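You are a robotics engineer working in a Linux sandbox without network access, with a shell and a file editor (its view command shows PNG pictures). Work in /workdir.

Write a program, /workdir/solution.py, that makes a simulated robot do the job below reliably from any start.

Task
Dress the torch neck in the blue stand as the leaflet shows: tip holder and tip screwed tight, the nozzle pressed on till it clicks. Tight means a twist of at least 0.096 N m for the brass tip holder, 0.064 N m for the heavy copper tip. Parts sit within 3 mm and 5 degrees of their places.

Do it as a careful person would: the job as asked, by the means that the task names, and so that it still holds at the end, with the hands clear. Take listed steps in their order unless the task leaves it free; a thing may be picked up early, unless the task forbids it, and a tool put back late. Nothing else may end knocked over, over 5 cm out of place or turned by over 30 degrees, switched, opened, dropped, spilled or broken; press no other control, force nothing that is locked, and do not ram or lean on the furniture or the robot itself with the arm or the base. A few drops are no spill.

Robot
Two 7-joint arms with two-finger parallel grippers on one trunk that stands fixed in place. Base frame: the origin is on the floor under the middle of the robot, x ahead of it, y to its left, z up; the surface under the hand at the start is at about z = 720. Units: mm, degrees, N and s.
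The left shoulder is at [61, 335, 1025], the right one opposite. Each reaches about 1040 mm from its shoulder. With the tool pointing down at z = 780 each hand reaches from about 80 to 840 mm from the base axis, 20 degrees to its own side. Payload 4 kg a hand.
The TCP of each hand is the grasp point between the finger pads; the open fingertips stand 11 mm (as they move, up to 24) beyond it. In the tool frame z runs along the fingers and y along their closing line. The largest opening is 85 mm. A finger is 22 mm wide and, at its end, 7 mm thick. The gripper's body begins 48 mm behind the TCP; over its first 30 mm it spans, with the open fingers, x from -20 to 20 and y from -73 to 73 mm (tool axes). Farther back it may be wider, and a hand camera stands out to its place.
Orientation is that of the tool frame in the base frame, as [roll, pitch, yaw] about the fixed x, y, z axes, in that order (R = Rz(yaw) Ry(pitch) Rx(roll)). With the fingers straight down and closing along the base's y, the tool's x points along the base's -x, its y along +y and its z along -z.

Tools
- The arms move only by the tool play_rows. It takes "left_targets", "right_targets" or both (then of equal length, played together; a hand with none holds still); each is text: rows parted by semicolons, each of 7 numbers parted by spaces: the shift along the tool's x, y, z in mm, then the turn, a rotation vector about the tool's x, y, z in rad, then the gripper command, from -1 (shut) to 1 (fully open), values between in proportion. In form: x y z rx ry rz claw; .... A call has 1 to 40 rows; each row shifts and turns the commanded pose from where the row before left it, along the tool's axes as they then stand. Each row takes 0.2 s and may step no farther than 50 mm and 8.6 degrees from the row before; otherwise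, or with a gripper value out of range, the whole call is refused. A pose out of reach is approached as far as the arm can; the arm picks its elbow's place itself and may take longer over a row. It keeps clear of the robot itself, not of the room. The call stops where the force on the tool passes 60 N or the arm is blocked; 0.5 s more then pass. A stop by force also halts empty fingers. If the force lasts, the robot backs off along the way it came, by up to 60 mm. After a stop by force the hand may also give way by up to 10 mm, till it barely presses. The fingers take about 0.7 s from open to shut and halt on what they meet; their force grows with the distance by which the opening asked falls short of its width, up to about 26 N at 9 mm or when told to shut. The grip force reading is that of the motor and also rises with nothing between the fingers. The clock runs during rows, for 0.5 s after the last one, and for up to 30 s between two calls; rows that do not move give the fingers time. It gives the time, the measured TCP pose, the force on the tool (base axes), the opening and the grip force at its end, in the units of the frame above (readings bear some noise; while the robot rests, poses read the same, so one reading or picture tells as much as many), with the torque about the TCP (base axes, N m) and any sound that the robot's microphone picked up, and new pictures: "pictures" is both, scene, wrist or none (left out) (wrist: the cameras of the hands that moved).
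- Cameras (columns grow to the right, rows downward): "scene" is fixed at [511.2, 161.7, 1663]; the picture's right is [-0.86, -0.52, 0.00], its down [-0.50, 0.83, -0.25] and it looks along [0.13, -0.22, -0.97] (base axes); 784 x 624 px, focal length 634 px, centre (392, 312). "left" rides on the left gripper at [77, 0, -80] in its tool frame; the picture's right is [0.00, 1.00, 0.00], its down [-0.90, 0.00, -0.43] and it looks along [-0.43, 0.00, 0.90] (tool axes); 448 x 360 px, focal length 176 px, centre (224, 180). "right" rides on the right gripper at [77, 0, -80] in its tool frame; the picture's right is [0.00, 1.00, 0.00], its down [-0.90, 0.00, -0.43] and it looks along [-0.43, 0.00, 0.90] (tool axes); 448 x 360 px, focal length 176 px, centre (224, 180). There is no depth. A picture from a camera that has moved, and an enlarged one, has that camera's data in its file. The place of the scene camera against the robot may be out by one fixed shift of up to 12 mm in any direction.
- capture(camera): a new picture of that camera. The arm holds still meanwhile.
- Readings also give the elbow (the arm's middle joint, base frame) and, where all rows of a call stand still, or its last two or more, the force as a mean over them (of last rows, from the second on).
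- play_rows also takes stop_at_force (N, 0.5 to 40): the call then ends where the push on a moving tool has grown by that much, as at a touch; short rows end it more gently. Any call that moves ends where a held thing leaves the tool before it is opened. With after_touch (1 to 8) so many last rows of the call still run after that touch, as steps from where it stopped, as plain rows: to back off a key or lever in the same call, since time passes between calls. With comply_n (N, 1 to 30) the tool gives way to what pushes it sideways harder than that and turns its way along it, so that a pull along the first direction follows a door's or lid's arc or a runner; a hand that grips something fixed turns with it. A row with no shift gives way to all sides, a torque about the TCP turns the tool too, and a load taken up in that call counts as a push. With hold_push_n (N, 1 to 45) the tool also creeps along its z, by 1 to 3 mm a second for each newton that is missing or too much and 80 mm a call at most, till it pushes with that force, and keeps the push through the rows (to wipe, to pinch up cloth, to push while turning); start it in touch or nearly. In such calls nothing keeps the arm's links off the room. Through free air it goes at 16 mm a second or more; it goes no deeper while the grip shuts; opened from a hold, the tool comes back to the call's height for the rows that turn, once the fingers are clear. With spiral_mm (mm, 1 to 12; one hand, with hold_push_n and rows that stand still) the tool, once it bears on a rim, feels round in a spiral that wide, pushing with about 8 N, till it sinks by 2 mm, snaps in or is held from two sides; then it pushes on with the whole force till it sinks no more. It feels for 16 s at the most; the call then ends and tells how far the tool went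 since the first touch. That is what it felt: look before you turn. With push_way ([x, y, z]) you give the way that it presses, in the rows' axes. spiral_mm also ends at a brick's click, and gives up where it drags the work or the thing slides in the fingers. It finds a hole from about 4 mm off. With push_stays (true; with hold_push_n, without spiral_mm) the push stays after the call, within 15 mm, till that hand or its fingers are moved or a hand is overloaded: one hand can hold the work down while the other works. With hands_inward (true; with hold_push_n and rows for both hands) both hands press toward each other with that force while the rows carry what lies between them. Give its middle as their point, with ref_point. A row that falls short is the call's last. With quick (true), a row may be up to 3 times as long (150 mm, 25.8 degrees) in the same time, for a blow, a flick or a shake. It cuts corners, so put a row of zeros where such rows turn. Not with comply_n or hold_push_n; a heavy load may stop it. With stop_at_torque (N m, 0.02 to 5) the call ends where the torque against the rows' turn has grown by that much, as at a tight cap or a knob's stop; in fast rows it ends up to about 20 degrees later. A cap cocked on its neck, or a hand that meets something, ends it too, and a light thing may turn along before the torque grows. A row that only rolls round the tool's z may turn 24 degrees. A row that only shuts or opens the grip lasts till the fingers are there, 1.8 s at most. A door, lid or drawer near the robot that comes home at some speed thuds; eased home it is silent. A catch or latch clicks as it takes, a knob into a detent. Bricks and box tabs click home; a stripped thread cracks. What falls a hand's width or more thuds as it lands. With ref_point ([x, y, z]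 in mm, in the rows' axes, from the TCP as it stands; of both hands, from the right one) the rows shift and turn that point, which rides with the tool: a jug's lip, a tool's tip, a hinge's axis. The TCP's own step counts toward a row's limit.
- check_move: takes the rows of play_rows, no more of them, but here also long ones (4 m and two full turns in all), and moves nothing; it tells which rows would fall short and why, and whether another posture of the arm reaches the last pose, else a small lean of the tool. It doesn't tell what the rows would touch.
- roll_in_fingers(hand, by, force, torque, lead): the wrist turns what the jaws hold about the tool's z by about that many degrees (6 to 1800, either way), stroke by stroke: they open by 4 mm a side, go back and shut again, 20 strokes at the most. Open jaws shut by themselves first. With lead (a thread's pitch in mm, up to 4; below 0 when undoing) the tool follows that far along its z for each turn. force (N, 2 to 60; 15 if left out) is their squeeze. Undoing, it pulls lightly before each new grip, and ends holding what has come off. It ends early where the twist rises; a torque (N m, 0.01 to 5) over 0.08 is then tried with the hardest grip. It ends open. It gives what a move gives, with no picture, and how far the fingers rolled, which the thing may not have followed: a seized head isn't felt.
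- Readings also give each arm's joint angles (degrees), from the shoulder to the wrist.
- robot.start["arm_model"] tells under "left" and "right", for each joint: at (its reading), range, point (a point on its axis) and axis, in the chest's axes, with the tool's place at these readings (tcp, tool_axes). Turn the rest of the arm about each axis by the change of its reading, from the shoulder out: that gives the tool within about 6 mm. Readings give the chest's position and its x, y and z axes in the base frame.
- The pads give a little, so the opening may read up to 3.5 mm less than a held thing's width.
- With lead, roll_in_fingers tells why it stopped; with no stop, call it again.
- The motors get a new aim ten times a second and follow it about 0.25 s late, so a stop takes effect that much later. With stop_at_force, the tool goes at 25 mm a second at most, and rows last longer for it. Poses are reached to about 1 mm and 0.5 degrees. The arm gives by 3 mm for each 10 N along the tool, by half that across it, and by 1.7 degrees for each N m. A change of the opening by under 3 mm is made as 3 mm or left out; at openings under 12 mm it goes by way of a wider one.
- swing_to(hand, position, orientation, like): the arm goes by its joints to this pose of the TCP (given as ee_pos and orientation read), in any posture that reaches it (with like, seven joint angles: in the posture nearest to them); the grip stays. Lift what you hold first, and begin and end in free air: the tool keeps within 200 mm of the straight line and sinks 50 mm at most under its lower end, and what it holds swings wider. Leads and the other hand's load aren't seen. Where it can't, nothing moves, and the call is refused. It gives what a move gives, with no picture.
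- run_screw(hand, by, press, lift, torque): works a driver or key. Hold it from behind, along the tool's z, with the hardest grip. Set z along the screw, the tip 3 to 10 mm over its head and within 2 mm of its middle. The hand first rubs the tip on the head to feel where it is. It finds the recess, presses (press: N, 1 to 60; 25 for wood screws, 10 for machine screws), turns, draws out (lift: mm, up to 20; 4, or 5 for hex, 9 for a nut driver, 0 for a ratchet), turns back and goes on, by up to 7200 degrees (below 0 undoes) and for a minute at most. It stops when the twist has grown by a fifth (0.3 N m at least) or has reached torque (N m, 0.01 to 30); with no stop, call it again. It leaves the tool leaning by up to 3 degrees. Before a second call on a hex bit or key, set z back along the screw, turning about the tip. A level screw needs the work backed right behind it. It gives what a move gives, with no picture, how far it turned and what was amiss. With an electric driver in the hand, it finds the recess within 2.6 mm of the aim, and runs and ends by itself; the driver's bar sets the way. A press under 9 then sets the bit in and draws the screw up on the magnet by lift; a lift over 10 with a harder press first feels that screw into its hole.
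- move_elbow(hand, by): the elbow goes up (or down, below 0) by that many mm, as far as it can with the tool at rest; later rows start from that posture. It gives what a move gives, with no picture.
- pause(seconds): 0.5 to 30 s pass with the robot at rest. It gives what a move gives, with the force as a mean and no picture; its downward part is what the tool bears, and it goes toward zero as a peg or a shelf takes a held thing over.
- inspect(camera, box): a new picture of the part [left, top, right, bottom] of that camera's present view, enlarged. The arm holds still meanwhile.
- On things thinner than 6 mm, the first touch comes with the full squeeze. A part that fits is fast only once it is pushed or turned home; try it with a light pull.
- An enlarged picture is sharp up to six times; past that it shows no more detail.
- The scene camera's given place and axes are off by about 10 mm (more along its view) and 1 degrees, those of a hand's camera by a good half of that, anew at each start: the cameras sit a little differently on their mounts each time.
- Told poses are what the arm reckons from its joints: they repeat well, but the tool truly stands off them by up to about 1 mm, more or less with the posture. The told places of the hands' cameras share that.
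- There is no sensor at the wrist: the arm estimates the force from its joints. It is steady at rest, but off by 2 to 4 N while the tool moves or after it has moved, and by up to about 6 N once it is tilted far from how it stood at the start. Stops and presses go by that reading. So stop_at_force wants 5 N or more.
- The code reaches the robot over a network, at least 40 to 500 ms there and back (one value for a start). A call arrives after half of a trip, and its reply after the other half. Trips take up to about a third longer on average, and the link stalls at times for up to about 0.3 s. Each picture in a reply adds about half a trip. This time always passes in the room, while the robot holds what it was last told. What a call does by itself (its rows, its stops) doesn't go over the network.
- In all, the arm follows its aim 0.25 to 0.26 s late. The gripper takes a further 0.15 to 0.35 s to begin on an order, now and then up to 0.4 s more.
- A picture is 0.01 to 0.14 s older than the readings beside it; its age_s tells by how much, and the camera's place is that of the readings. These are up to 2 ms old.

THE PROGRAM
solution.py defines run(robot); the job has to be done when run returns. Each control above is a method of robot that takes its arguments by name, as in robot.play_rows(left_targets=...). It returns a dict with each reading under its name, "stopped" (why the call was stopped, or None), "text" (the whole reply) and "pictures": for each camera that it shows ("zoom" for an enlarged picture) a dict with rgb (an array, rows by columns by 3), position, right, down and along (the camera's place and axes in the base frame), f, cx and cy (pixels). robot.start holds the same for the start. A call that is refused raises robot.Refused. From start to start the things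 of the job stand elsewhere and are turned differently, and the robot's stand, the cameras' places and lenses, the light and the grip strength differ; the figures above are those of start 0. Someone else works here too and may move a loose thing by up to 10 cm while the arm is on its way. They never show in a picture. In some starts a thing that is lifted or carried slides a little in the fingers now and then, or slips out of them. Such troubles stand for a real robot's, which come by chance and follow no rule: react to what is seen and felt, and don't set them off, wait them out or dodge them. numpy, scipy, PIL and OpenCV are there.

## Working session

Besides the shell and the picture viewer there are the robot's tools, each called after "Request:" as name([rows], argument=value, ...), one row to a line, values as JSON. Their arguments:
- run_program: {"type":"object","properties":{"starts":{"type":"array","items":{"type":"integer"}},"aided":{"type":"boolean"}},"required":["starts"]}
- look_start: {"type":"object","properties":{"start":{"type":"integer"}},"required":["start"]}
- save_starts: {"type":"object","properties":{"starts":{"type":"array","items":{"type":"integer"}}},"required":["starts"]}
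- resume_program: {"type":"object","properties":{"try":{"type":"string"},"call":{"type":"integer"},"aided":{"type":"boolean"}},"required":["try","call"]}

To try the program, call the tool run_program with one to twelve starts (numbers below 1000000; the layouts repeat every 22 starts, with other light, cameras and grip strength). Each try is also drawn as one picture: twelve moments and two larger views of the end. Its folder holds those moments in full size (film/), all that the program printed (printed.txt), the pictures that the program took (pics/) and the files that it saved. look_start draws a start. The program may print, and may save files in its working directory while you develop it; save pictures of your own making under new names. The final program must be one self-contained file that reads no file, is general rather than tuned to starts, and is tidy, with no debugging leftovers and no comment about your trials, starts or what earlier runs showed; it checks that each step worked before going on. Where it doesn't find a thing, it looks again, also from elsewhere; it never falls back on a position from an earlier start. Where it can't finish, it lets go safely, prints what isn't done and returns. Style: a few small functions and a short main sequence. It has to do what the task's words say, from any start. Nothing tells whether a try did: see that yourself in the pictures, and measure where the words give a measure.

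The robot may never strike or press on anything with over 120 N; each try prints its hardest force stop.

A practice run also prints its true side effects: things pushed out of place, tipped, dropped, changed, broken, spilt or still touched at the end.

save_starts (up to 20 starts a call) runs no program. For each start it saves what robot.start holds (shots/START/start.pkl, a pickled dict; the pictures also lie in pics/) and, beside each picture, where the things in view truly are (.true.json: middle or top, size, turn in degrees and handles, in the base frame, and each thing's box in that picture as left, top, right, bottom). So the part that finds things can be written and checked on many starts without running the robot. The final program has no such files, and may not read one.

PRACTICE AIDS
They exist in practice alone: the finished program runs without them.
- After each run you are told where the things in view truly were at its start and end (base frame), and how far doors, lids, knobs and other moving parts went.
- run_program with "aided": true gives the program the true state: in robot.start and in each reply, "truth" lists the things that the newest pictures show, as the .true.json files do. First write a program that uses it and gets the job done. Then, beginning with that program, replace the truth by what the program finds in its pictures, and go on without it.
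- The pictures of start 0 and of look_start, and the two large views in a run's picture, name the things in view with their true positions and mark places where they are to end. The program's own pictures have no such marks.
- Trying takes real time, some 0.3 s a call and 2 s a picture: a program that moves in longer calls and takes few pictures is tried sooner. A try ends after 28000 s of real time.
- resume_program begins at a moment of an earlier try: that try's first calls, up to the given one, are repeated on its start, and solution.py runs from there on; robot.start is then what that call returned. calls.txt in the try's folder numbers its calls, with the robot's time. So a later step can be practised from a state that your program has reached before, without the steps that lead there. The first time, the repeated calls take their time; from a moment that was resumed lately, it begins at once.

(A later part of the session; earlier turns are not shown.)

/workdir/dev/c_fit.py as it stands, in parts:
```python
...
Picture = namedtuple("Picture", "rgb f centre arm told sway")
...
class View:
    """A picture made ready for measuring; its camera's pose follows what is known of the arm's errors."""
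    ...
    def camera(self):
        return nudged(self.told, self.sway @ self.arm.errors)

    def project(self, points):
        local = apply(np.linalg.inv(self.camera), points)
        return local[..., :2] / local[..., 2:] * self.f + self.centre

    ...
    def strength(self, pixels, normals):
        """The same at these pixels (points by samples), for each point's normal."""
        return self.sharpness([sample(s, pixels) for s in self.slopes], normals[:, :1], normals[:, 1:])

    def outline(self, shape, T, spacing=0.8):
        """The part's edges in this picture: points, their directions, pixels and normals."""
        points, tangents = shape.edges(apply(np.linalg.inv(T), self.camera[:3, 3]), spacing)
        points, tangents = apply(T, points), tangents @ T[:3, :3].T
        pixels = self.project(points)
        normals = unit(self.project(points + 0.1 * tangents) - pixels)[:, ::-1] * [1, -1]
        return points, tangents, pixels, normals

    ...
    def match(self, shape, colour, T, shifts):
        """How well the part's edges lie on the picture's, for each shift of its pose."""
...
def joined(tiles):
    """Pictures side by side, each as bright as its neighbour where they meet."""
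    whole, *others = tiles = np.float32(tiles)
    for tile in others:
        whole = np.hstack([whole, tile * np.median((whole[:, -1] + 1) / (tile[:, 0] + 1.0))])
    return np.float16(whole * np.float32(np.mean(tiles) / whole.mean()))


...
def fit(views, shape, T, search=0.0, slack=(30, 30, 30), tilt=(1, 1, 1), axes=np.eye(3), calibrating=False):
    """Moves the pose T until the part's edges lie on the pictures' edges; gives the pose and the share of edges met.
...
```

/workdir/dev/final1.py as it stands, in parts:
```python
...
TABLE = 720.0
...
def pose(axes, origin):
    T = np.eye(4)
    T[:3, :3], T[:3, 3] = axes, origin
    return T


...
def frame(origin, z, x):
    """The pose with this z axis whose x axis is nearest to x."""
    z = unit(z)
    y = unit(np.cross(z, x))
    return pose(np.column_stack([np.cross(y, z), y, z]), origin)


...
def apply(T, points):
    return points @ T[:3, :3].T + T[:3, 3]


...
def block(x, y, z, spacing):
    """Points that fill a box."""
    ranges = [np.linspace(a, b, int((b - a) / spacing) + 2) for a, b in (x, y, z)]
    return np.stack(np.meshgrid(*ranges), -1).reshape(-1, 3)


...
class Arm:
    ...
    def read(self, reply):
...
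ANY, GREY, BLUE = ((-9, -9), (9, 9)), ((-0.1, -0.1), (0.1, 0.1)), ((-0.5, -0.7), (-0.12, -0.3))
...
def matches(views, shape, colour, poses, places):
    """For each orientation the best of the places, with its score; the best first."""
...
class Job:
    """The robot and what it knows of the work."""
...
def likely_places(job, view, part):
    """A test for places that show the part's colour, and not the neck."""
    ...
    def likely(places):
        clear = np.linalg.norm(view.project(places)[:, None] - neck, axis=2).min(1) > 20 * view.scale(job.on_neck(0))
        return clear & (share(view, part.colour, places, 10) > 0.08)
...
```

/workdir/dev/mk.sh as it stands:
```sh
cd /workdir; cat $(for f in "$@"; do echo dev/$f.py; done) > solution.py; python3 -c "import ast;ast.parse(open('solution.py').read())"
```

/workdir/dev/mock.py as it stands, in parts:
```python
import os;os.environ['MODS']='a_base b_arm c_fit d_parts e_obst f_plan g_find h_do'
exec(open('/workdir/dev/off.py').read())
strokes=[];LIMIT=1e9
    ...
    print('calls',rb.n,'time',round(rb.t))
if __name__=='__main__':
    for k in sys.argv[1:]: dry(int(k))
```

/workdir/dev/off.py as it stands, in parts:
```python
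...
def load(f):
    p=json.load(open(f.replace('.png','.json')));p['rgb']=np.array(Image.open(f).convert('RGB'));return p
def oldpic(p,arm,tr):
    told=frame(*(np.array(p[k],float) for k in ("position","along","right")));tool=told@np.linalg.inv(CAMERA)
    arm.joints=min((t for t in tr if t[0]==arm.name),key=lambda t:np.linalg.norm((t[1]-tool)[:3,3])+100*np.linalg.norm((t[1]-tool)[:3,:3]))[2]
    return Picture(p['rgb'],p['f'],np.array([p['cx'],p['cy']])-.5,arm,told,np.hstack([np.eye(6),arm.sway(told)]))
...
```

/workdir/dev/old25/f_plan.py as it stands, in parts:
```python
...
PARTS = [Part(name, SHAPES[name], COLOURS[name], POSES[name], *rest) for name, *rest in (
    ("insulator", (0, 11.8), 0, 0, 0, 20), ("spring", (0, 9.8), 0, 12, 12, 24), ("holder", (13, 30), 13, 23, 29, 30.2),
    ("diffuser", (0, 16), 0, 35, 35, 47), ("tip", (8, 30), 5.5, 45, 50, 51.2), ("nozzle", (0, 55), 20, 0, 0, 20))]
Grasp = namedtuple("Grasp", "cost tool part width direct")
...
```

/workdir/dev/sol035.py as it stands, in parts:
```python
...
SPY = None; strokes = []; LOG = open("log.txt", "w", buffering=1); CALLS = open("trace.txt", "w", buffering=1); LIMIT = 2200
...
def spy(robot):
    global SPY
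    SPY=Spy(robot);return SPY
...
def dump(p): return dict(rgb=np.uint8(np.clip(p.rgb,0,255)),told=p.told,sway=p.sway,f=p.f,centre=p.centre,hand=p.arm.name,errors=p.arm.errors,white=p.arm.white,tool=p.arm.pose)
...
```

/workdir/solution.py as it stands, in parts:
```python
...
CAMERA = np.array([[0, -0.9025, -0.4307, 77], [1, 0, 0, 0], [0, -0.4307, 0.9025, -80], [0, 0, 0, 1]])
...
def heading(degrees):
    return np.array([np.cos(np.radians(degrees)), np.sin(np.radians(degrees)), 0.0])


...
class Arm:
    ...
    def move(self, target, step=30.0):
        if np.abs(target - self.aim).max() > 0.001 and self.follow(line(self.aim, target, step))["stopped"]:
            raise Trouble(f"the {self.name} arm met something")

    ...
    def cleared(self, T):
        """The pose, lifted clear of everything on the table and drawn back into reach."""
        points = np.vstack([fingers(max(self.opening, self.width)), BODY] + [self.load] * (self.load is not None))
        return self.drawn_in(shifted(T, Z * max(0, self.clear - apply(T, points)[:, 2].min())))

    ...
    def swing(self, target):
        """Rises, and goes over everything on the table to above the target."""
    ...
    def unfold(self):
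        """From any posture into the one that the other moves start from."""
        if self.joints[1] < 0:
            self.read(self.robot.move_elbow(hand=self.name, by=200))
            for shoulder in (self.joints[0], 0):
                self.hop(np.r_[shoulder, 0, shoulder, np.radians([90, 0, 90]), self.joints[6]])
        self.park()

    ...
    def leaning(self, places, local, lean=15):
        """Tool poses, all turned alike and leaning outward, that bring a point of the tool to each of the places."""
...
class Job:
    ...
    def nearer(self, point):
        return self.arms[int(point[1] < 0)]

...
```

```bash
cd /workdir; mkdir -p /tmp/bench; cat > /tmp/bench1.py <<'E'
import os
os.environ['MODS']='a_base b_arm c_fit d_parts e_obst f_plan g_find'
exec(open('/workdir/dev/off.py').read())
class R: start=pickle.load(open('/workdir/shots/0/start.pkl','rb'));Refused=Exception
def pano(fs,arm):
    ps=[load(f) for f in fs]
    tiles=[[ps[4*r+c]['rgb'] for c in range(4)] for r in range(3)]
    rows=[joined(row).swapaxes(0,1) for row in tiles]
    p=ps[0];told=frame(*(np.array(p[k],float) for k in ("position","along","right")))
    pic=Picture(joined(rows).swapaxes(0,1),p['f'],np.array([p['cx'],p['cy']])-.5,arm,told,np.hstack([np.eye(6),np.zeros((6,7))]))
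    arm.white=np.zeros(2)
    chroma = View(pic).chroma()[::8, ::8].reshape(-1, 2)
    grey = np.median(chroma, axis=0)
    for _ in range(3): grey = np.median(chroma[(np.abs(chroma - grey) < 0.15).all(1)], axis=0)
    arm.white=grey
    return pic
def nums(s): return np.array(re.findall(r'-?\d+\.?\d*(?:e-?\d+)?',s),float)
def truths(run):
    if run.startswith('037'): run={'037_start42':'031_start20','037_start43':'031_start21'}[run]
    out={}
    for l in open(f'/workdir/runs/{run}/log.txt'):
        m=re.match(r'\[.*?\] identify (\w+) \[(.*?)\] \[(.*?)\] \[(.*?)\] (\{.*\})',l)
        if m:
            d=eval(m[5]);k=max(d,key=d.get)
            if d[k]>0.46 and k not in out: out[k]=nums(m[3])
        m=re.match(r'\[.*?\] calibrated \w+ \[(.*?)\]',l)
        if m and 'neck' not in out: out['neck']=nums(m[1])
    return out
RUNS=[f'031_start{n}' for n in range(12,22)]+[f'032_start{n}' for n in range(22,32)]+['035_start32','035_start33','037_start42','037_start43']
def setup(run):
    job=Job(R);fs=sorted(glob.glob(f'/workdir/runs/{run}/pics/*zoom*.png'),key=lambda f:int(os.path.basename(f).split('_')[0]))
    tr=truths(run);job.neck=pose(np.eye(3),tr['neck'])
    return job,[pano(fs[:12],job.arms[0]),pano(fs[12:24],job.arms[1])],tr
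def cands(view, shape, colour, poses, height, likely):
    found, square = [], block((-40, 40), (-40, 40), (0, 0), 1.2)[::2]
    for x in range(500, 960, 80):
        for y in view.camera[1, 3] + np.arange(-320, 321, 80):
            places = square + [x, y, height]
            places = places[likely(places)]
            if len(places):
                found += matches([view], shape, colour, poses, places)
    distinct = []
    for score, T in sorted(found, key=lambda item: -item[0])[:3000]:
        place = apply(T, shape.middle)
        if len(distinct)<30 and all(np.linalg.norm(place - other) > 20 for _, other,_ in distinct):
            distinct.append((score, place,T))
    return distinct
if __name__=='__main__':
  for run in RUNS[int(sys.argv[1])::2]:
    job,P,tr=setup(run);res={}
    for i,p in enumerate(P):
        v=View(p)
        for k in (1,3,5):
            part=PARTS[k]
            for name,col in (('grey',GREY),('any',ANY)):
                res[part.name,name,i]=cands(v,part.shape,col,part.poses,TABLE+10,likely_places(job,v,part))
    pickle.dump((res,tr),open(f'/tmp/bench/{run}.pkl','wb'));print(run,{k:v.round().tolist() for k,v in tr.items() if k in('nozzle','spring','diffuser')},flush=True)
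E
(python3 /tmp/bench1.py 0 > /tmp/b0.log 2>&1 &) ; (python3 /tmp/bench1.py 1 > /tmp/b1.log 2>&1 &); sleep 240; cat /tmp/b0.log /tmp/b1.log; cat dev/e_obst.py dev/f_plan.py
```

```text
031_start12 {'diffuser': [666.0, -342.0, 727.0], 'spring': [747.0, 156.0, 737.0], 'nozzle': [650.0, -120.0, 731.0]}
031_start14 {'spring': [592.0, 236.0, 737.0], 'diffuser': [671.0, -144.0, 728.0], 'nozzle': [509.0, -229.0, 732.0]}
031_start13 {'spring': [611.0, 158.0, 725.0], 'diffuser': [732.0, -131.0, 740.0], 'nozzle': [717.0, -288.0, 732.0]}
031_start15 {'diffuser': [728.0, -171.0, 741.0], 'spring': [486.0, 189.0, 724.0], 'nozzle': [710.0, -236.0, 732.0]}


def edge_points(view, others, body):
    """The points in space at which this view's edges, but for those on a body, also show in the other views."""
    slopes, on_body = np.dstack(view.slopes), np.zeros(view.size[::-1], np.uint8)
    cv2.fillConvexPoly(on_body, cv2.convexHull(np.int32(view.project(body))), 1)
    size, fine = (slopes ** 2).sum(2), (slopes * (slopes - cv2.GaussianBlur(slopes, (0, 0), 2.5))).sum(2)
    sharp = (fine > 0.42 * size) & (fine > 3 * view.grain ** 2)
    edges = np.argwhere(sharp > cv2.dilate(on_body, np.ones((11, 11))))[:20000, ::-1]
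    heights, eye, found = np.arange(TABLE - 3, 870, 1.5), view.camera[:3, 3], [np.empty((0, 3))]
    for first in range(0, len(edges), 1000):
        pixels = edges[first:first + 1000, None]
        rays = view.rays(pixels)
        points = eye + rays * ((heights - eye[2]) / rays[..., 2])[..., None]
        own = np.dstack([sample(s, pixels) for s in view.slopes])
        seen = [np.dstack([sample(s, other.project(points)) for s in other.slopes]) for other in others]
        likeness = np.sort([np.maximum(2 * (own * s).sum(2) / (own ** 2 + s ** 2).sum(2), 0) for s in seen], axis=0)
        score = np.average(likeness, axis=0, weights=[1] + [2] * (len(others) - 1)) - 0.001 * (heights - TABLE)
        found.append(points[np.arange(len(points)), score.argmax(1)][score.max(1) > 0.75])
    return np.vstack(found)


def relief(views, body):
    """Points on the edges of all that stands around a body on the table."""
    points = np.vstack([edge_points(view, [other for other in views if other is not view], body) for view in views])
    squeezed = points * [1, 1, 0.6]
    neighbours = cKDTree(squeezed).query_ball_point(squeezed, 2.5, return_length=True)
    return points[(neighbours >= 18) & (points[:, 2] > TABLE + 4)]


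def obstacles(views, shape, T):
    """The space under all that stands around a part, as a tree to measure distances in."""
    body = apply(T, shape.surface())
    points = relief(views, body)
    points = points[(cKDTree(body).query(points)[0] > 3.5) & (points[:, 2] > body[:, 2].min() + 6.5)]
    cells = np.unique(np.round(points / 2) * 2, axis=0) - 3 * Z
    filled = np.vstack([cells[cells[:, 2] - depth >= TABLE] - depth * Z for depth in range(0, 200, 2)] + [0 * Z])
    return cKDTree(np.unique(filled, axis=0))


# ---------------------------------------------------------------- choosing a grasp

Grasp = namedtuple("Grasp", "cost arm tool part width direct placing", defaults=[None])
ANGLES = np.add.outer([-180, -90, 0, 90], [-30, -20, -12, -6, 0, 6, 12, 20, 30, 45]).ravel()
GAP = 3.0                               # between an open finger and the part


def diameter(part):
    return 2 * np.interp(np.mean(part.zone), *part.shape.outline.T)


def stations(arm, tool, rise):
    """Two poses to look from, to either side of a tool pose at the neck; rise would lift the hand over the neck."""
    back = shifted(along(tool, -60 * Z), Z * (20 if tool[2, 2] > -0.6 else rise))
    return [arm.drawn_in(along(back, side * Y)) for side in (70, -70)]


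def lookout(tool):
    """A pose from which the camera has a free view of what the tool is to grip."""
    T = along(tool, [-70, 0, -100])
    return shifted(T, Z * max(0, CLEAR + 30 - T[2, 3]))


def standing(arm, held, point, rise):
    """The tool pose that stands the held part upright on a point and can lift it by rise, or None."""
    T = np.linalg.inv(held)
    way, out = T[:3, 2] + 0.1 * T[:3, 0], arm.outward(point)
    towards = np.degrees(np.arctan2(out[1], out[0]) - np.arctan2(way[1], way[0]))
    for aside in (0, -15, 15, -30, 30, -45, -60) + ((60, -90, 90, 180) if abs(way[2]) > 0.9 else ()):
        low = shifted(spin(Z, towards + aside * arm.side) @ T, point)
        sides = stations(arm, low, rise)
        if arm.reaches(low, *sides, shifted(low, rise * Z), arm.drawn_in(shifted(sides[0], 100 * Z))):
            return low
    return None


def holds(part, slant):
    """Poses of the part held by its sides, its axis slanting so from the hand's, each with a cost."""
    low, high = part.zone
    turned = along(spin(Y, 180 - slant), -Z * (low + high) / 2)
    contact = apply(turned, np.arange(low + 0.25, high, 0.5)[:, None] * Z)
    back = apply(turned, part.shape.surface())[:, 2].min()
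    for x in np.arange(-8, 9) * max(2, (high - low) / 14):
        for z in range(int(-36 - back), 45):
            held, on_pad = shifted(turned, [x, 0, z]), contact + [x, 0, z]
            inside = np.min([11 - np.abs(on_pad[:, 0]), FINGERTIP - 1 - on_pad[:, 2], on_pad[:, 2]], axis=0)
            depth = np.clip(inside / 4, 0, 1)
            if depth.sum() > 4:
                centre = depth @ on_pad / depth.sum()
                lever = np.linalg.norm(centre - apply(held, part.shape.middle)) + abs(centre[0])
                yield held, 12 / depth.sum() + lever / 40


def ways_to_hold(arm, part, point, rise):
    """Tool poses in the part's frame: cost, pose, width between the pads, whether the part can be set on so."""
    width = diameter(part)
    for slant in ANGLES:
        options = list(holds(part, slant))
        reach = options and -35 <= slant <= 95 and standing(arm, options[len(options) // 2][0], point, rise) is not None
        for held, cost in options:
            tool = np.linalg.inv(held)
            points = apply(tool, np.vstack([fingers(width), BODY]))
            free = points[np.hypot(*points.T[:2]) < 30, 2].min() > part.hem
            direct = reach and free and points[:, 2].min() + part.perch > -5
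            if free or not part.shape.hexagon:
                yield cost + 2 * (not direct), tool, width, direct
    for side, x, z in np.ndindex(2, 7, 8) if part.shape.high < 60 else ():
        tool = along(frame(part.shape.middle, -X, Y * (2 * side - 1)), [6 - 2 * x, 0, -14 - z])
        yield 3 + abs(x - 3) / 10 + z / 10, tool, part.shape.high, False


def grasps(arm, part, T, point, rise):
    """All grasps from above that keep the fingers off what the part rests on; the best first."""
    floor = apply(T, part.shape.surface())[:, 2].min() + 1.2
    ends = [T, T @ pose(np.diag([1, -1, -1]), 2 * part.shape.middle)] if part.poses is RINGS else [T]
    rolled = np.array([end @ spin(Z, np.degrees(np.arctan2(end[2, 1], end[2, 0])) + roll)
                       for end in ends for roll in ANGLES])
    found = []
    for cost, tool, width, direct in ways_to_hold(arm, part, point, rise):
        tools = rolled @ tool
        lowest = (tools[:, 2, :3] @ fingers(width + 2 * GAP).T).min(1) + tools[:, 2, 3]
        for k in np.flatnonzero((tools[:, 2, 2] < -0.65) & (lowest > floor)):
            lean = np.arccos(min(-tools[k, 2, 2], 1))
            found.append(Grasp(cost + lean / 1.2, arm, tools[k], rolled[k], width, direct))
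    return sorted(found, key=lambda grasp: grasp.cost)


def crowding(tree, tool, opening):
    """How near the hand comes to the obstacles, or to the leaflet that leans back behind the work."""
    body = apply(tool, BODY)
    near = [margin - np.minimum(tree.query(points, distance_upper_bound=margin)[0], margin)
            for points, margin in ((apply(tool, fingers(opening)), 3.5), (body, 12.0))]
    beyond = body[:, 0] - 0.4 * (body[:, 2] - TABLE) - max(tool[0, 3] + 20, 830)
    return (near[0] ** 2).sum() / 25 + (near[1] ** 2).sum() / 100 + max(beyond.max(), 0) / 10


def choose_grasp(arm, part, T, tree, point, rise, failed=()):
    """The best grasp that the arm reaches and that is unlike those that failed, or None."""
    best, reached, point = None, {}, point + 10 * arm.outward(point)
    for grasp in grasps(arm, part, T, point, rise):
        if best and grasp.cost >= best.cost:
            break
        key = grasp.tool[:3, :3].round(2).tobytes()
        if key not in reached:
            reached[key] = arm.reaches(grasp.tool, along(grasp.tool, -70 * Z), arm.drawn_in(lookout(grasp.tool)))
        if reached[key]:
            tips = apply(grasp.tool, fingers(grasp.width)[::20])
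            alike = sum(np.abs(apply(tool, fingers(grasp.width)[::20]) - tips).mean() < 4 for tool in failed)
            cost = grasp.cost + crowding(tree, grasp.tool, grasp.width + 2 * GAP) + alike
            if not best or cost < best.cost:
                placing = standing(arm, np.linalg.inv(grasp.tool) @ grasp.part, point, rise) if grasp.direct else None
                if not grasp.direct or placing is not None:
                    best = grasp._replace(cost=cost, placing=placing)
    return best
```

```bash
sleep 575; cat /tmp/b0.log /tmp/b1.log | wc -l
```

```text
22
```

```bash
sleep 420; cat /tmp/b0.log /tmp/b1.log | wc -l
```

```text
24
```

```bash
cd /workdir; cat > /tmp/bench2.py <<'E'
import pickle,glob,numpy as np,os
for part in ('nozzle','spring','diffuser'):
    print(part)
    for f in sorted(glob.glob('/tmp/bench/0*.pkl')):
        res,tr=pickle.load(open(f,'rb'))
        if part not in tr: print(f,'no truth');continue
        line=os.path.basename(f)[:-4]
        others=[tr[k] for k in tr if k not in (part,'neck')]
        for name in ('grey','any'):
            c=[(s-0.12*(not 510<p[0]<850),p) for i in (0,1) for s,p,T in res[part,name,i]]
            c=[(s,p) for s,p in c if all(np.hypot(*(p-o)[:2])>25 for o in others) or np.hypot(*(p-tr[part])[:2])<15]
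            true=max([s for s,p in c if np.hypot(*(p-tr[part])[:2])<15],default=0)
            fal=[s for s,p in c if np.hypot(*(p-tr[part])[:2])>25]
            line+=f' | {name} true {true:.2f} false {max(fal):.2f} rank {sum(s>true for s in fal):2d}'
        print(line)
E
python3 /tmp/bench2.py
```

```text
nozzle
031_start12 | grey true 0.70 false 0.51 rank  0 | any true 0.72 false 0.62 rank  0
031_start13 | grey true 0.56 false 0.50 rank  0 | any true 0.56 false 0.56 rank  0
031_start14 | grey true 0.57 false 0.48 rank  0 | any true 0.57 false 0.59 rank  1
031_start15 | grey true 0.58 false 0.52 rank  0 | any true 0.58 false 0.56 rank  0
031_start16 | grey true 0.54 false 0.50 rank  0 | any true 0.54 false 0.58 rank  1
031_start17 | grey true 0.59 false 0.51 rank  0 | any true 0.60 false 0.61 rank  1
031_start18 | grey true 0.55 false 0.56 rank  3 | any true 0.55 false 0.59 rank  4
031_start19 | grey true 0.67 false 0.45 rank  0 | any true 0.67 false 0.55 rank  0
031_start20 | grey true 0.45 false 0.51 rank  2 | any true 0.69 false 0.58 rank  0
031_start21 | grey true 0.50 false 0.50 rank  1 | any true 0.50 false 0.51 rank  2
032_start22 | grey true 0.57 false 0.48 rank  0 | any true 0.61 false 0.56 rank  0
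032_start23 | grey true 0.66 false 0.48 rank  0 | any true 0.76 false 0.53 rank  0
032_start24 | grey true 0.75 false 0.52 rank  0 | any true 0.75 false 0.52 rank  0
032_start25 | grey true 0.65 false 0.49 rank  0 | any true 0.66 false 0.55 rank  0
032_start26 | grey true 0.60 false 0.51 rank  0 | any true 0.60 false 0.61 rank  1
032_start27 | grey true 0.52 false 0.48 rank  0 | any true 0.57 false 0.53 rank  0
032_start28 | grey true 0.56 false 0.43 rank  0 | any true 0.56 false 0.49 rank  0
032_start29 | grey true 0.68 false 0.50 rank  0 | any true 0.68 false 0.55 rank  0
032_start30 | grey true 0.61 false 0.56 rank  0 | any true 0.63 false 0.60 rank  0
032_start31 | grey true 0.56 false 0.51 rank  0 | any true 0.71 false 0.59 rank  0
035_start32 | grey true 0.68 false 0.44 rank  0 | any true 0.68 false 0.52 rank  0
035_start33 | grey true 0.67 false 0.46 rank  0 | any true 0.67 false 0.56 rank  0
037_start42 | grey true 0.00 false 0.48 rank 56 | any true 0.68 false 0.54 rank  0
037_start43 | grey true 0.56 false 0.52 rank  0 | any true 0.56 false 0.55 rank  0
spring
031_start12 | grey true 0.85 false 0.64 rank  0 | any true 0.85 false 0.67 rank  0
031_start13 | grey true 0.85 false 0.63 rank  0 | any true 0.85 false 0.71 rank  0
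031_start14 | grey true 0.83 false 0.71 rank  0 | any true 0.83 false 0.72 rank  0
031_start15 | grey true 0.77 false 0.73 rank  0 | any true 0.77 false 0.73 rank  0
031_start16 | grey true 0.78 false 0.68 rank  0 | any true 0.78 false 0.68 rank  0
031_start17 | grey true 0.67 false 0.64 rank  0 | any true 0.67 false 0.70 rank  1
031_start18 | grey true 0.89 false 0.74 rank  0 | any true 0.89 false 0.76 rank  0
031_start19 | grey true 0.83 false 0.73 rank  0 | any true 0.83 false 0.73 rank  0
031_start20 | grey true 0.85 false 0.70 rank  0 | any true 0.85 false 0.70 rank  0
031_start21 | grey true 0.81 false 0.73 rank  0 | any true 0.81 false 0.73 rank  0
032_start22 | grey true 0.90 false 0.68 rank  0 | any true 0.90 false 0.74 rank  0
032_start23 | grey true 0.86 false 0.67 rank  0 | any true 0.86 false 0.73 rank  0
032_start24 | grey true 0.85 false 0.74 rank  0 | any true 0.85 false 0.79 rank  0
032_start25 | grey true 0.78 false 0.72 rank  0 | any true 0.78 false 0.75 rank  0
032_start26 | grey true 0.76 false 0.67 rank  0 | any true 0.76 false 0.72 rank  0
032_start27 | grey true 0.82 false 0.73 rank  0 | any true 0.82 false 0.76 rank  0
032_start28 | grey true 0.75 false 0.68 rank  0 | any true 0.75 false 0.73 rank  0
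032_start29 | grey true 0.73 false 0.74 rank  1 | any true 0.73 false 0.74 rank  1
032_start30 | grey true 0.76 false 0.82 rank  1 | any true 0.76 false 0.82 rank  1
032_start31 | grey true 0.88 false 0.70 rank  0 | any true 0.88 false 0.77 rank  0
035_start32 | grey true 0.74 false 0.64 rank  0 | any true 0.74 false 0.69 rank  0
035_start33 | grey true 0.91 false 0.66 rank  0 | any true 0.91 false 0.66 rank  0
037_start42 | grey true 0.88 false 0.66 rank  0 | any true 0.88 false 0.66 rank  0
037_start43 | grey true 0.85 false 0.69 rank  0 | any true 0.85 false 0.69 rank  0
diffuser
031_start12 | grey true 0.87 false 0.61 rank  0 | any true 0.87 false 0.61 rank  0
031_start13 | grey true 0.79 false 0.76 rank  0 | any true 0.79 false 0.76 rank  0
031_start14 | grey true 0.80 false 0.64 rank  0 | any true 0.80 false 0.66 rank  0
031_start15 | grey true 0.81 false 0.66 rank  0 | any true 0.81 false 0.67 rank  0
031_start16 | grey true 0.83 false 0.68 rank  0 | any true 0.83 false 0.68 rank  0
031_start17 | grey true 0.85 false 0.54 rank  0 | any true 0.85 false 0.55 rank  0
031_start18 | grey true 0.84 false 0.71 rank  0 | any true 0.84 false 0.71 rank  0
031_start19 | grey true 0.67 false 0.70 rank  1 | any true 0.67 false 0.70 rank  1
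031_start20 | grey true 0.69 false 0.62 rank  0 | any true 0.69 false 0.65 rank  0
031_start21 | grey true 0.75 false 0.64 rank  0 | any true 0.75 false 0.67 rank  0
032_start22 | grey true 0.00 false 0.64 rank 52 | any true 0.00 false 0.68 rank 51
032_start23 | grey true 0.82 false 0.65 rank  0 | any true 0.82 false 0.70 rank  0
032_start24 | grey true 0.80 false 0.61 rank  0 | any true 0.80 false 0.66 rank  0
032_start25 | grey true 0.83 false 0.67 rank  0 | any true 0.83 false 0.70 rank  0
032_start26 | grey true 0.74 false 0.61 rank  0 | any true 0.74 false 0.61 rank  0
032_start27 | grey true 0.77 false 0.61 rank  0 | any true 0.77 false 0.63 rank  0
032_start28 | grey true 0.84 false 0.57 rank  0 | any true 0.84 false 0.61 rank  0
032_start29 | grey true 0.79 false 0.66 rank  0 | any true 0.79 false 0.67 rank  0
032_start30 | grey true 0.83 false 0.70 rank  0 | any true 0.83 false 0.73 rank  0
032_start31 | grey true 0.78 false 0.68 rank  0 | any true 0.78 false 0.69 rank  0
035_start32 | grey true 0.77 false 0.59 rank  0 | any true 0.77 false 0.61 rank  0
035_start33 | grey true 0.85 false 0.61 rank  0 | any true 0.85 false 0.61 rank  0
037_start42 | grey true 0.63 false 0.62 rank  0 | any true 0.63 false 0.62 rank  0
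037_start43 | grey true 0.80 false 0.62 rank  0 | any true 0.80 false 0.62 rank  0
```

```bash
cd /workdir; cat > /tmp/bench3.py <<'E'
import sys
half=int(sys.argv[1]);__name__='x'
exec(open('/tmp/bench1.py').read())
for run in RUNS[half::2]:
    job,P,tr=setup(run);res,_=pickle.load(open(f'/tmp/bench/{run}.pkl','rb'));out={}
    for i,p in enumerate(P):
        v=View(p)
        for k,name in ((5,'any'),(5,'grey'),(1,'grey'),(3,'grey')):
            part=PARTS[k];sh=part.shape;col=ANY if name=='any' else GREY
            o=[]
            for s,pl,T in res[part.name,name,i][:16]:
                T2,q=fit([v],sh,T,slack=(3,3,3),tilt=(0.1,)*3)
                m=float(v.match(sh,col,T2,np.zeros((1,3)))[0])
                # per-direction share
                _,_,px,n=v.outline(sh,T2,1.0)
                st=v.strength(px[:,None]+n[:,None]*np.array([-.7,0,.7])[:,None],n).max(1)
                ang=np.arctan2(n[:,1],n[:,0])
                o.append((s,pl,q,m,st,ang,px-v.project(apply(T2,sh.middle)),T2))
            out[part.name,name,i]=o
    pickle.dump((out,tr),open(f'/tmp/bench/r{run}.pkl','wb'))
E
python3 /tmp/bench3.py 0 & python3 /tmp/bench3.py 1; wait; cat > /tmp/bench4.py <<'E'
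import pickle,glob,numpy as np,os
def quad(o):
    st,ang,off=o[4],o[5],o[6]
    k=np.round(ang*4/np.pi).astype(int)%4
    return np.mean([st[k==j].mean() if (k==j).any() else 0.3 for j in range(4)])
S={'s':lambda o:o[0],'q':lambda o:o[2],'m':lambda o:o[3],'s+q':lambda o:(o[0]+o[2])/2,'quad':quad}
for part,name in (('nozzle','any'),('nozzle','grey'),('spring','grey'),('diffuser','grey')):
    print(part,name,list(S));M={k:[] for k in S}
    for f in sorted(glob.glob('/tmp/bench/r*.pkl')):
        res,tr=pickle.load(open(f,'rb'))
        line=os.path.basename(f)[:-4]
        others=[tr[k] for k in tr if k not in (part,'neck')]
        for key,sc in S.items():
            c=[(sc(o)-0.12*(not 510<o[1][0]<850),o[1]) for i in (0,1) for o in res[part,name,i]]
            c=[(s,p) for s,p in c if all(np.hypot(*(p-o)[:2])>25 for o in others) or np.hypot(*(p-tr[part])[:2])<15]
            true=max([s for s,p in c if np.hypot(*(p-tr[part])[:2])<15],default=0)
            fal=[s for s,p in c if np.hypot(*(p-tr[part])[:2])>25]
            line+=f' | {true:.2f} {max(fal):.2f} {sum(s>true for s in fal):2d}';M[key].append(true-max(fal))
        if (part,name)==('nozzle','any'): print(line)
    for k in M: print(k,np.sort(M[k])[[0,1,2,3,6,12]].round(2))
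E
python3 /tmp/bench4.py
```

```text
nozzle any ['s', 'q', 'm', 's+q', 'quad']
r031_start12 | 0.72 0.62  0 | 0.63 0.36  0 | 0.76 0.61  0 | 0.68 0.46  0 | 0.66 0.63  0
r031_start13 | 0.56 0.56  0 | 0.59 0.36  0 | 0.58 0.53  0 | 0.58 0.43  0 | 0.48 0.46  0
r031_start14 | 0.57 0.59  1 | 0.57 0.39  0 | 0.58 0.58  0 | 0.57 0.45  0 | 0.35 0.53  3
r031_start15 | 0.58 0.56  0 | 0.53 0.43  0 | 0.65 0.57  0 | 0.56 0.48  0 | 0.40 0.35  0
r031_start16 | 0.54 0.58  1 | 0.45 0.39  0 | 0.60 0.56  0 | 0.50 0.43  0 | 0.52 0.58  1
r031_start17 | 0.60 0.61  1 | 0.64 0.35  0 | 0.65 0.60  0 | 0.62 0.44  0 | 0.54 0.44  0
r031_start18 | 0.55 0.59  4 | 0.42 0.41  0 | 0.54 0.56  3 | 0.48 0.46  0 | 0.56 0.47  0
r031_start19 | 0.67 0.55  0 | 0.56 0.29  0 | 0.67 0.55  0 | 0.62 0.41  0 | 0.57 0.39  0
r031_start20 | 0.69 0.58  0 | 0.78 0.46  0 | 0.81 0.62  0 | 0.73 0.50  0 | 0.73 0.48  0
r031_start21 | 0.50 0.51  2 | 0.49 0.50  1 | 0.51 0.52  1 | 0.49 0.51  1 | 0.50 0.39  0
r032_start22 | 0.61 0.56  0 | 0.56 0.38  0 | 0.61 0.58  0 | 0.58 0.45  0 | 0.29 0.45 12
r032_start23 | 0.76 0.53  0 | 0.65 0.40  0 | 0.77 0.51  0 | 0.70 0.46  0 | 0.74 0.37  0
r032_start24 | 0.75 0.52  0 | 0.61 0.35  0 | 0.76 0.51  0 | 0.68 0.43  0 | 0.80 0.46  0
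r032_start25 | 0.66 0.55  0 | 0.41 0.46  2 | 0.64 0.54  0 | 0.54 0.48  0 | 0.52 0.41  0
r032_start26 | 0.60 0.61  1 | 0.66 0.42  0 | 0.69 0.57  0 | 0.63 0.47  0 | 0.54 0.48  0
r032_start27 | 0.57 0.53  0 | 0.48 0.33  0 | 0.60 0.56  0 | 0.53 0.40  0 | 0.50 0.42  0
r032_start28 | 0.56 0.49  0 | 0.39 0.45  1 | 0.58 0.50  0 | 0.47 0.45  0 | 0.28 0.37  6
r032_start29 | 0.68 0.55  0 | 0.70 0.45  0 | 0.70 0.55  0 | 0.69 0.49  0 | 0.66 0.39  0
r032_start30 | 0.63 0.60  0 | 0.51 0.51  1 | 0.67 0.60  0 | 0.57 0.53  0 | 0.54 0.39  0
r032_start31 | 0.71 0.59  0 | 0.63 0.42  0 | 0.64 0.60  0 | 0.67 0.47  0 | 0.32 0.44  7
r035_start32 | 0.68 0.52  0 | 0.69 0.42  0 | 0.69 0.53  0 | 0.69 0.46  0 | 0.51 0.34  0
r035_start33 | 0.67 0.56  0 | 0.70 0.38  0 | 0.80 0.56  0 | 0.68 0.45  0 | 0.53 0.42  0
r037_start42 | 0.68 0.54  0 | 0.70 0.45  0 | 0.75 0.56  0 | 0.69 0.49  0 | 0.68 0.43  0
r037_start43 | 0.56 0.55  0 | 0.54 0.45  0 | 0.59 0.56  0 | 0.55 0.47  0 | 0.57 0.45  0
s [-0.04 -0.04 -0.02 -0.01  0.    0.07]
q [-0.06 -0.05 -0.01 -0.    0.09  0.24]
m [-0.02 -0.01  0.    0.02  0.04  0.09]
s+q [-0.01  0.02  0.03  0.04  0.08  0.16]
quad [-0.18 -0.16 -0.12 -0.09  0.03  0.11]
nozzle grey ['s', 'q', 'm', 's+q', 'quad']
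s [-0.51 -0.48 -0.01 -0.    0.04  0.09]
q [-0.34 -0.29 -0.05 -0.05  0.08  0.18]
m [-0.52 -0.49 -0.05 -0.01  0.09  0.13]
s+q [-0.38 -0.38 -0.03  0.03  0.07  0.17]
quad [-0.48 -0.33 -0.16 -0.06 -0.    0.13]
spring grey ['s', 'q', 'm', 's+q', 'quad']
s [-0.06 -0.01  0.04  0.04  0.08  0.11]
q [-0.52 -0.48 -0.38 -0.36 -0.25 -0.17]
m [-0.01 -0.01 -0.    0.    0.05  0.09]
s+q [-0.22 -0.18 -0.11 -0.1  -0.03  0.03]
quad [0.14 0.16 0.18 0.21 0.27 0.32]
diffuser grey ['s', 'q', 'm', 's+q', 'quad']
s [-0.64 -0.03  0.01  0.04  0.11  0.15]
q [-0.6  -0.38 -0.22 -0.19 -0.12 -0.04]
m [-0.62 -0.04  0.04  0.06  0.14  0.17]
s+q [-0.58 -0.05  0.    0.03  0.05  0.08]
quad [-0.51 -0.28  0.06  0.07  0.21  0.31]
```

```bash
cd /workdir; cat dev/b.sh dev/final.sh; head -30 dev/x1.py; cat dev/dbg2.py | head -80
```

```text
sh /workdir/dev/mk.sh a_base b_arm c_fit d_parts e_obst f_plan g_find h_do dbg2 "$@"
cd /workdir; cat dev/a_base.py dev/b_arm.py dev/c_fit.py dev/d_parts.py dev/e_obst.py dev/f_plan.py dev/g_find.py dev/h_do.py | grep -v '#D$' > solution.py
python3 -c "import ast;ast.parse(open('solution.py').read())"


def tip_turn(arm):
    arm.zoom([150,100,300,220]);t=SPY.truth.get('tip');return t.get('turn',t.get('yaw'))
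def screw_tight(job, part):
    thread = part.thread
    arm, lean, half = stance(job, thread.height)
    measure_neck(job, arm, stations(arm, over_neck(job, arm, lean, 0, thread.height), 40))
    note('truth', SPY.truth.get('tip'))
    arm.grip(2 * part.shape.outline[:, 1].max() + 11)
    arm.move_over(over_neck(job, arm, lean, 0, thread.height + 45))
    arm.settle(over_neck(job, arm, lean, 0, thread.height))
    arm.turned = 0
    note('start angle', tip_turn(arm))
    for _ in range(1440 // (2 * half) - 1):
        stroke(job, arm, lean, thread.height, half, -half)
    note("run", " ".join(strokes)); strokes.clear()
    for _ in range((2 * half + 60) // 10):
        stroke(job, arm, lean, thread.height, 5, -5)
    note("small", " ".join(strokes)); strokes.clear()
    for _ in range(4):
        stroke(job, arm, lean, thread.height, half, -half)
    note("full", " ".join(strokes)); strokes.clear()
    opening = arm.opening
    P = lambda by: over_neck(job, arm, lean, by, thread.height + thread.lead * by / 360)
    for pace in (2, 8):
      for limit in (0.04, 0.07, 0.1, 0.14, 0.2):
        out = []
        for shut in (0, 1):
            arm.move(P(40)); arm.settle(P(40))


import pickle, time, sys, traceback, os, glob
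np.set_printoptions(precision=2, suppress=True, linewidth=200)
SPY = None; strokes = []; LOG = open("log.txt", "w", buffering=1); CALLS = open("trace.txt", "w", buffering=1); LIMIT = 2200
class Spy:
    def __init__(s, robot):
        s.r=robot; s.start=robot.start; s.Refused=robot.Refused; s.n=0; s.truth={}; s.last=robot.start; s.state=None
        if 'left' not in s.start.get('pictures',{}):
            k=os.getcwd().split('start')[-1]
            f=min((f for f in glob.glob(f'/workdir/runs/*_start{k}/state*.pkl')),key=lambda f:(round(abs(pickle.load(open(f,'rb'))['time']-s.last['time']),1),-os.path.getmtime(f)))
            s.state=pickle.load(open(f,'rb'));s.n=s.state['n'];print('restored',f,s.state['time'],s.last.get('time'))
            s.start=s.state['start']
    def __getattr__(s,name):
        f=getattr(s.r,name)
        def g(**k):
            s.n+=1
            try: r=f(**k)
            except s.Refused as e:
                print(s.n,name,'REFUSED',e,str(k)[:300],file=CALLS);s.n-=1;raise
            if 'time' in r: s.last=r
            h=k.get('hand') or ('left' if 'left_targets' in k else 'right' if 'right_targets' in k else None)
            if h: print(s.n,name,h,r['time'],r[h+'_ee_pos'],r[h+'_orientation'],'F',r[h+'_force'],'w',r[h+'_width'],'J',r[h+'_joint angles'],r[h+'_elbow'],r.get('stopped') or '',file=CALLS)
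            for t in r.get('truth') or []: s.truth[t['name'].split()[-1]]=t
            for l in r['text'].split('\n'):
                if any(w in l for w in ('sound','click','thud','crack','heard')): note('HEARD',l[:200],{a:r[a] for a in r if 'sound' in a})
            if r.get('stopped') and not k.get('stop_at_force') and not k.get('stop_at_torque'): note('STOPPED',name,r['stopped'])
            return r
        return g
def spy(robot):
    global SPY
    SPY=Spy(robot);return SPY
def note(*a):
    print(f"[{SPY.n} {SPY.last.get('time',0):.0f}s]",*[round(float(v),2) if isinstance(v,(float,np.floating)) else v for v in a],file=LOG)
def truth(n):
    t=SPY.truth.get(n);return t and (t['centre'],t.get('tilt'))
def turn_of(job,arm):
    if job.loose.name!='tip' or not SPY.truth: return ''
    tw=arm.twist;arm.zoom([150,100,300,220]);t=SPY.truth.get('tip');return '@%s'%t.get('turn',t.get('yaw'))
def tb(): return ' '.join(f'{f.name}:{f.lineno}' for f in traceback.extract_tb(sys.exc_info()[2]))
def dump(p): return dict(rgb=np.uint8(np.clip(p.rgb,0,255)),told=p.told,sway=p.sway,f=p.f,centre=p.centre,hand=p.arm.name,errors=p.arm.errors,white=p.arm.white,tool=p.arm.pose)
def keep(tag,name,views,T):
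    pickle.dump(dict(T=T,truth=SPY.truth.get(name),views=[dump(v.picture) for v in views]),open(f'k{SPY.n:04d}_{tag}_{name}.pkl','wb'))
FIELDS=('errors','collar','white','clear','parked','aim','opening')
def store(job,to_do):
    import resource;note('rss',resource.getrusage(0).ru_maxrss//1024,'cpu',time.process_time())
    pickle.dump(dict(time=SPY.last['time'],n=SPY.n,start=SPY.start,done=7-len(to_do),neck=job.neck,seen=job.seen,stale=job.stale,pan=[dump(v) for v in job.panoramas],arms=[{k:getattr(a,k) for k in FIELDS} for a in job.arms]),open(f'state{SPY.n:04d}.pkl','wb'))
def restore(job,to_do):
    s=SPY.state
    if not s: return
    r=SPY.pause(seconds=.5)
    for a,d in zip(job.arms,s['arms']):
        a.__dict__.update(d);a.read(r);a.unfold=lambda:None
    job.neck,job.seen,job.stale=s['neck'],s['seen'],s['stale'];job.panoramas=[Picture(p['rgb'],p['f'],p['centre'],a,p['told'],p['sway']) for p,a in zip(s['pan'],job.arms)]
    for _ in range(s['done']):
        p=to_do.pop(0);job.fitted=piled(job.fitted,p.shape,p.seat)
```

```bash
cd /workdir; cat > dev/x3.py <<'E'


def run(robot):
    robot = spy(robot)
    job = Job(robot)
    for arm in job.arms:
        arm.unfold()
    tests = [(465, 420)] + [(x, y * s) for s in (1, -1) for x in (510,) for y in (520, 420, 335, 250, 130, 20)]
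    for x, y in tests:
        arm, middle = job.nearer([x, y]), np.array([x - 30, y, 1015])
        poses = arm.leaning([middle + 80 * heading(72 * k + 27) for k in range(5)], CAMERA[:3, 3])
        try:
            arm.swing(poses[0])
            for T in poses:
                arm.move(arm.cleared(T))
                print(x, y, arm.pose[:3, 3].round(), np.degrees(arm.joints).round(), SPY.last[arm.name + '_elbow'], arm.force)
        except job.mishaps as m:
            print(x, y, 'MISHAP', m, SPY.last['stopped'], SPY.last['text'][:600])
E
sh dev/b.sh x3; python3 -c "import ast;ast.parse(open('/workdir/solution.py').read())"
```

```text
(no output)
```

Request:
run_program(starts=[42])

```text
start 42: the program ran to its end; ended at 121 s after 68 calls; force stops 1, the hardest at 60 N; side effects: none; picture: runs/038_start42/film.png
truly, at the start (base frame, mm): blue torch neck stand middle [676.0, -126.0, 774.0], turned 50.0 degrees; red neck insulator middle [732.0, 87.0, 726.0], turned -19.0 degrees; steel nozzle spring middle [606.0, 64.0, 725.0], turned -35.0 degrees; white gas diffuser middle [811.0, -250.0, 729.0], turned -6.0 degrees; brass tip holder middle [566.0, 164.0, 728.0], turned 179.0 degrees; heavy copper tip middle [583.0, -387.0, 726.0], turned -118.0 degrees; conical nozzle middle [780.0, -367.0, 745.0], turned 75.0 degrees; small spares board middle [758.0, -323.0, 734.0], turned -95.0 degrees; blue work t-shirt middle [733.0, -542.0, 768.0], its own corners (two of the hem, then the upper outer ends) [[724.0, -448.0, 728.0], [752.0, -552.0, 726.0], [604.0, -461.0, 736.0], [792.0, -473.0, 725.0]], the middle of its top edge [700.0, -652.0, 729.0], 12% lying open; grey laundry tray middle [710.0, -550.0, 750.0], turned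 180.0 degrees
truly, at the end (base frame, mm): blue torch neck stand middle [676.0, -126.0, 774.0], turned 50.0 degrees; red neck insulator middle [732.0, 87.0, 726.0], turned -19.0 degrees; steel nozzle spring middle [606.0, 64.0, 725.0], turned -35.0 degrees; white gas diffuser middle [811.0, -250.0, 729.0], turned -6.0 degrees; brass tip holder middle [566.0, 164.0, 728.0], turned 179.0 degrees; heavy copper tip middle [583.0, -387.0, 726.0], turned -118.0 degrees; conical nozzle middle [780.0, -367.0, 745.0], turned 75.0 degrees; folded blue t-shirt middle [726.0, 418.0, 749.0], turned -89.0 degrees; folded blue t-shirt middle [732.0, 422.0, 729.0], turned -91.0 degrees; small spares board middle [758.0, -323.0, 734.0], turned -95.0 degrees; small parts board middle [748.0, 180.0, 729.0], turned -88.0 degrees
 127.   8.  31. -22.] [116.0, -335.0, 1442.1] [-2.9 -1.6 -1.5]
510 -420 [ 348. -397.  921.] [-12.  -0.   2. 136.  -1.  29.   4.] [56.0, -335.1, 1446.0] [-0.9 -0.2 -0.3]
510 -420 [ 391. -481.  921.] [-21.   8.   8. 126. -11.  32.  26.] [117.2, -358.1, 1441.1] [-1.5  0.1 -0.2]
510 -420 [ 483. -466.  921.] [-14.  18.   7. 114.  -8.  35.  15.] [182.8, -365.0, 1426.0] [-1.3  1.4 -1.6]
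510 -335 [ 497. -298.  920.] [ -0.  17.  -7. 114.   6.  34. -11.] [184.9, -336.0, 1427.1] [-0.2 -1.4 -2.4]
510 -335 [ 414. -256.  921.] [  8.   9.  -7. 126.  10.  32. -23.] [123.0, -326.0, 1440.8] [-0.9  0.  -1.8]
510 -335 [ 348. -322.  920.] [ -2.  -1.  -3. 137.   1.  29.  -2.] [48.9, -335.0, 1445.0] [-1.4  1.3 -0.7]
510 -335 [ 390. -406.  920.] [-12.   6.   5. 130. -10.  31.  26.] [100.2, -344.2, 1442.9] [-1.8 -0.2 -1. ]
510 -335 [ 482. -391.  920.] [ -6.  16.   5. 116.  -7.  34.  16.] [173.1, -347.9, 1430.0] [-1.3 -0.3 -1.2]
510 -250 [ 498. -224.  921.] [  7.  19.  -8. 112.   6.  35.  -8.] [194.2, -318.0, 1424.0] [-0.8 -0.1 -0.5]
510 -250 [ 415. -182.  921.] [ 18.  11.  -8. 123.  10.  32. -23.] [138.3, -310.0, 1438.0] [-0.5  0.  -0.9]
510 -250 [ 348. -248.  921.] [ 10.   0.  -7. 136.   3.  29.  -8.] [61.9, -334.9, 1446.0] [-1.5  0.9 -1.3]
510 -250 [ 391. -331.  921.] [ -2.   4.   2. 131.  -8.  30.  22.] [92.0, -337.1, 1444.0] [-1.5  0.9 -0.3]
510 -250 [ 484. -316.  921.] [  1.  16.   2. 116.  -6.  34.  17.] [173.0, -333.9, 1430.2] [-1.5  0.3 -0.8]
510 -130 [ 503. -116.  921.] [ 16.  24. -13. 104.  10.  38.  -8.] [223.1, -289.1, 1409.9] [-0.7  1.2 -1. ]
510 -130 [418. -73. 921.] [ 28.  18. -12. 113.  13.  35. -23.] [176.2, -274.0, 1425.0] [-1.4  0.3 -0.4]
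510 -130 [ 352. -140.  921.] [ 23.   7. -14. 128.   9.  30. -17.] [108.8, -315.9, 1441.9] [-1.4  0.5 -0.5]
510 -130 [ 395. -224.  921.] [  6.   7. -10. 128.  -2.  30.  12.] [112.8, -330.0, 1442.0] [-1.5  2.  -1.6]
510 -130 [ 488. -210.  921.] [  6.  18.  -9. 113.   0.  35.  11.] [190.3, -321.0, 1424.8] [-2.2  1.3 -1. ]
510 -20 [508. -16. 920.] [ 25.  30. -14.  93.  11.  43.  -7.] [253.9, -245.0, 1389.1] [-0.6 -0.8 -1. ]
510 -20 [424.  27. 921.] [ 36.  26. -13. 101.  13.  40. -20.] [209.9, -226.0, 1403.9] [0.8 0.7 0.3]
510 -20 [358. -40. 921.] [ 34.  15. -14. 118.  12.  33. -19.] [152.9, -273.0, 1431.1] [-0.8  1.3  0.1]
510 -20 [ 400. -123.  921.] [ 16.  13. -16. 120.   4.  32.   3.] [153.1, -309.0, 1434.9] [-2.3  1.2 -1. ]
510 -20 [ 494. -109.  920.] [ 15.  24. -14. 105.   5.  38.   7.] [223.0, -293.8, 1411.0] [-0.3  0.1 -1.8]
```

```bash
cd /workdir; head -40 runs/038_start42/printed.txt | cut -c1-400; grep -c MISHAP runs/038_start42/printed.txt
```

```text
465 420 [454. 445. 921.] [-16.  14.   2. 119.  -4.  32.   8.] [154.1, 361.9, 1433.9] [-0.2 -1.7  1.5]
465 420 MISHAP the left arm met something stopped in row 4 (left hand): the force on the tool passed its limit at 60 N (the readings are from after the stop); the commanded pose is now the measured one time: 21.8
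left_ee_pos: [383.2, 477.0, 920.3]
left_orientation: [179.7, -15.0, 11.7]
left_force: [-2.5, 1.2, 2.1]
left_ft_torque: [-0.03, -0.01, -0.05]
left_width: 85.2
left_finger_force: 0.0
left_joint angles: [-26.7, 7.6, 2.4, 127.5, -9.8, 31.0, 25.0]
left_elbow: [107.0, 360.0, 1442.2]
right_ee_pos: [480.3, -400.0, 999.9]
right_orientation: [179.9, 0.1, 0.1]
right_force: [-0.9, 0.0, -1.1]
right_ft_torque: [0.01, -0.12, -0.05]
right_width: 85.2
right_finger_force: 0.1
right_joint angles: [-12.0, 18.6, -3.3, 92.7, 1.2, 68.8, 8.6]
right_elbow: [190.0, -362.9, 1423.9]
left joints allow a turn ab
510 520 [502. 534. 920.] [-24.  22.   2. 106.  -2.  37.   3.] [204.9, 399.2, 1414.1] [-1.6 -0.7  0.3]
510 520 MISHAP the left arm met something stopped in row 4 (left hand): the arm was blocked (forearm on something outside); the commanded pose is now the measured one time: 26.7
left_ee_pos: [456.0, 552.8, 919.8]
left_orientation: [180.0, -14.9, 22.0]
left_force: [-1.6, -0.9, 1.8]
left_ft_torque: [-0.14, 0.0, -0.2]
left_width: 85.2
left_finger_force: 0.1
left_joint angles: [-30.7, 18.9, 0.5, 111.6, -4.4, 34.9, 12.4]
left_elbow: [174.1, 404.1, 1423.0]
right_ee_pos: [480.1, -399.8, 1000.2]
right_orientation: [179.9, 0.1, 0.1]
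right_force: [-1.5, -0.4, -1.7]
right_ft_torque: [0.13, -0.17, 0.03]
right_width: 85.2
right_finger_force: 0.0
right_joint angles: [-12.0, 18.6, -3.3, 92.7, 1.2, 68.8, 8.6]
right_elbow: [190.0, -362.9, 1423.9]
left joints allow a turn ab
510 420 [498. 446. 921.] [-17.  19.  -2. 112.  -0.  35.   4.] [187.0, 374.9, 1422.9] [ 0.5 -1.5  2.2]
510 420 [415. 489. 921.] [-31.  12.  -4. 122.  -7.  32.  21.] [129.0, 377.9, 1437.0] [-2.  -1.4  0.6]
2
```

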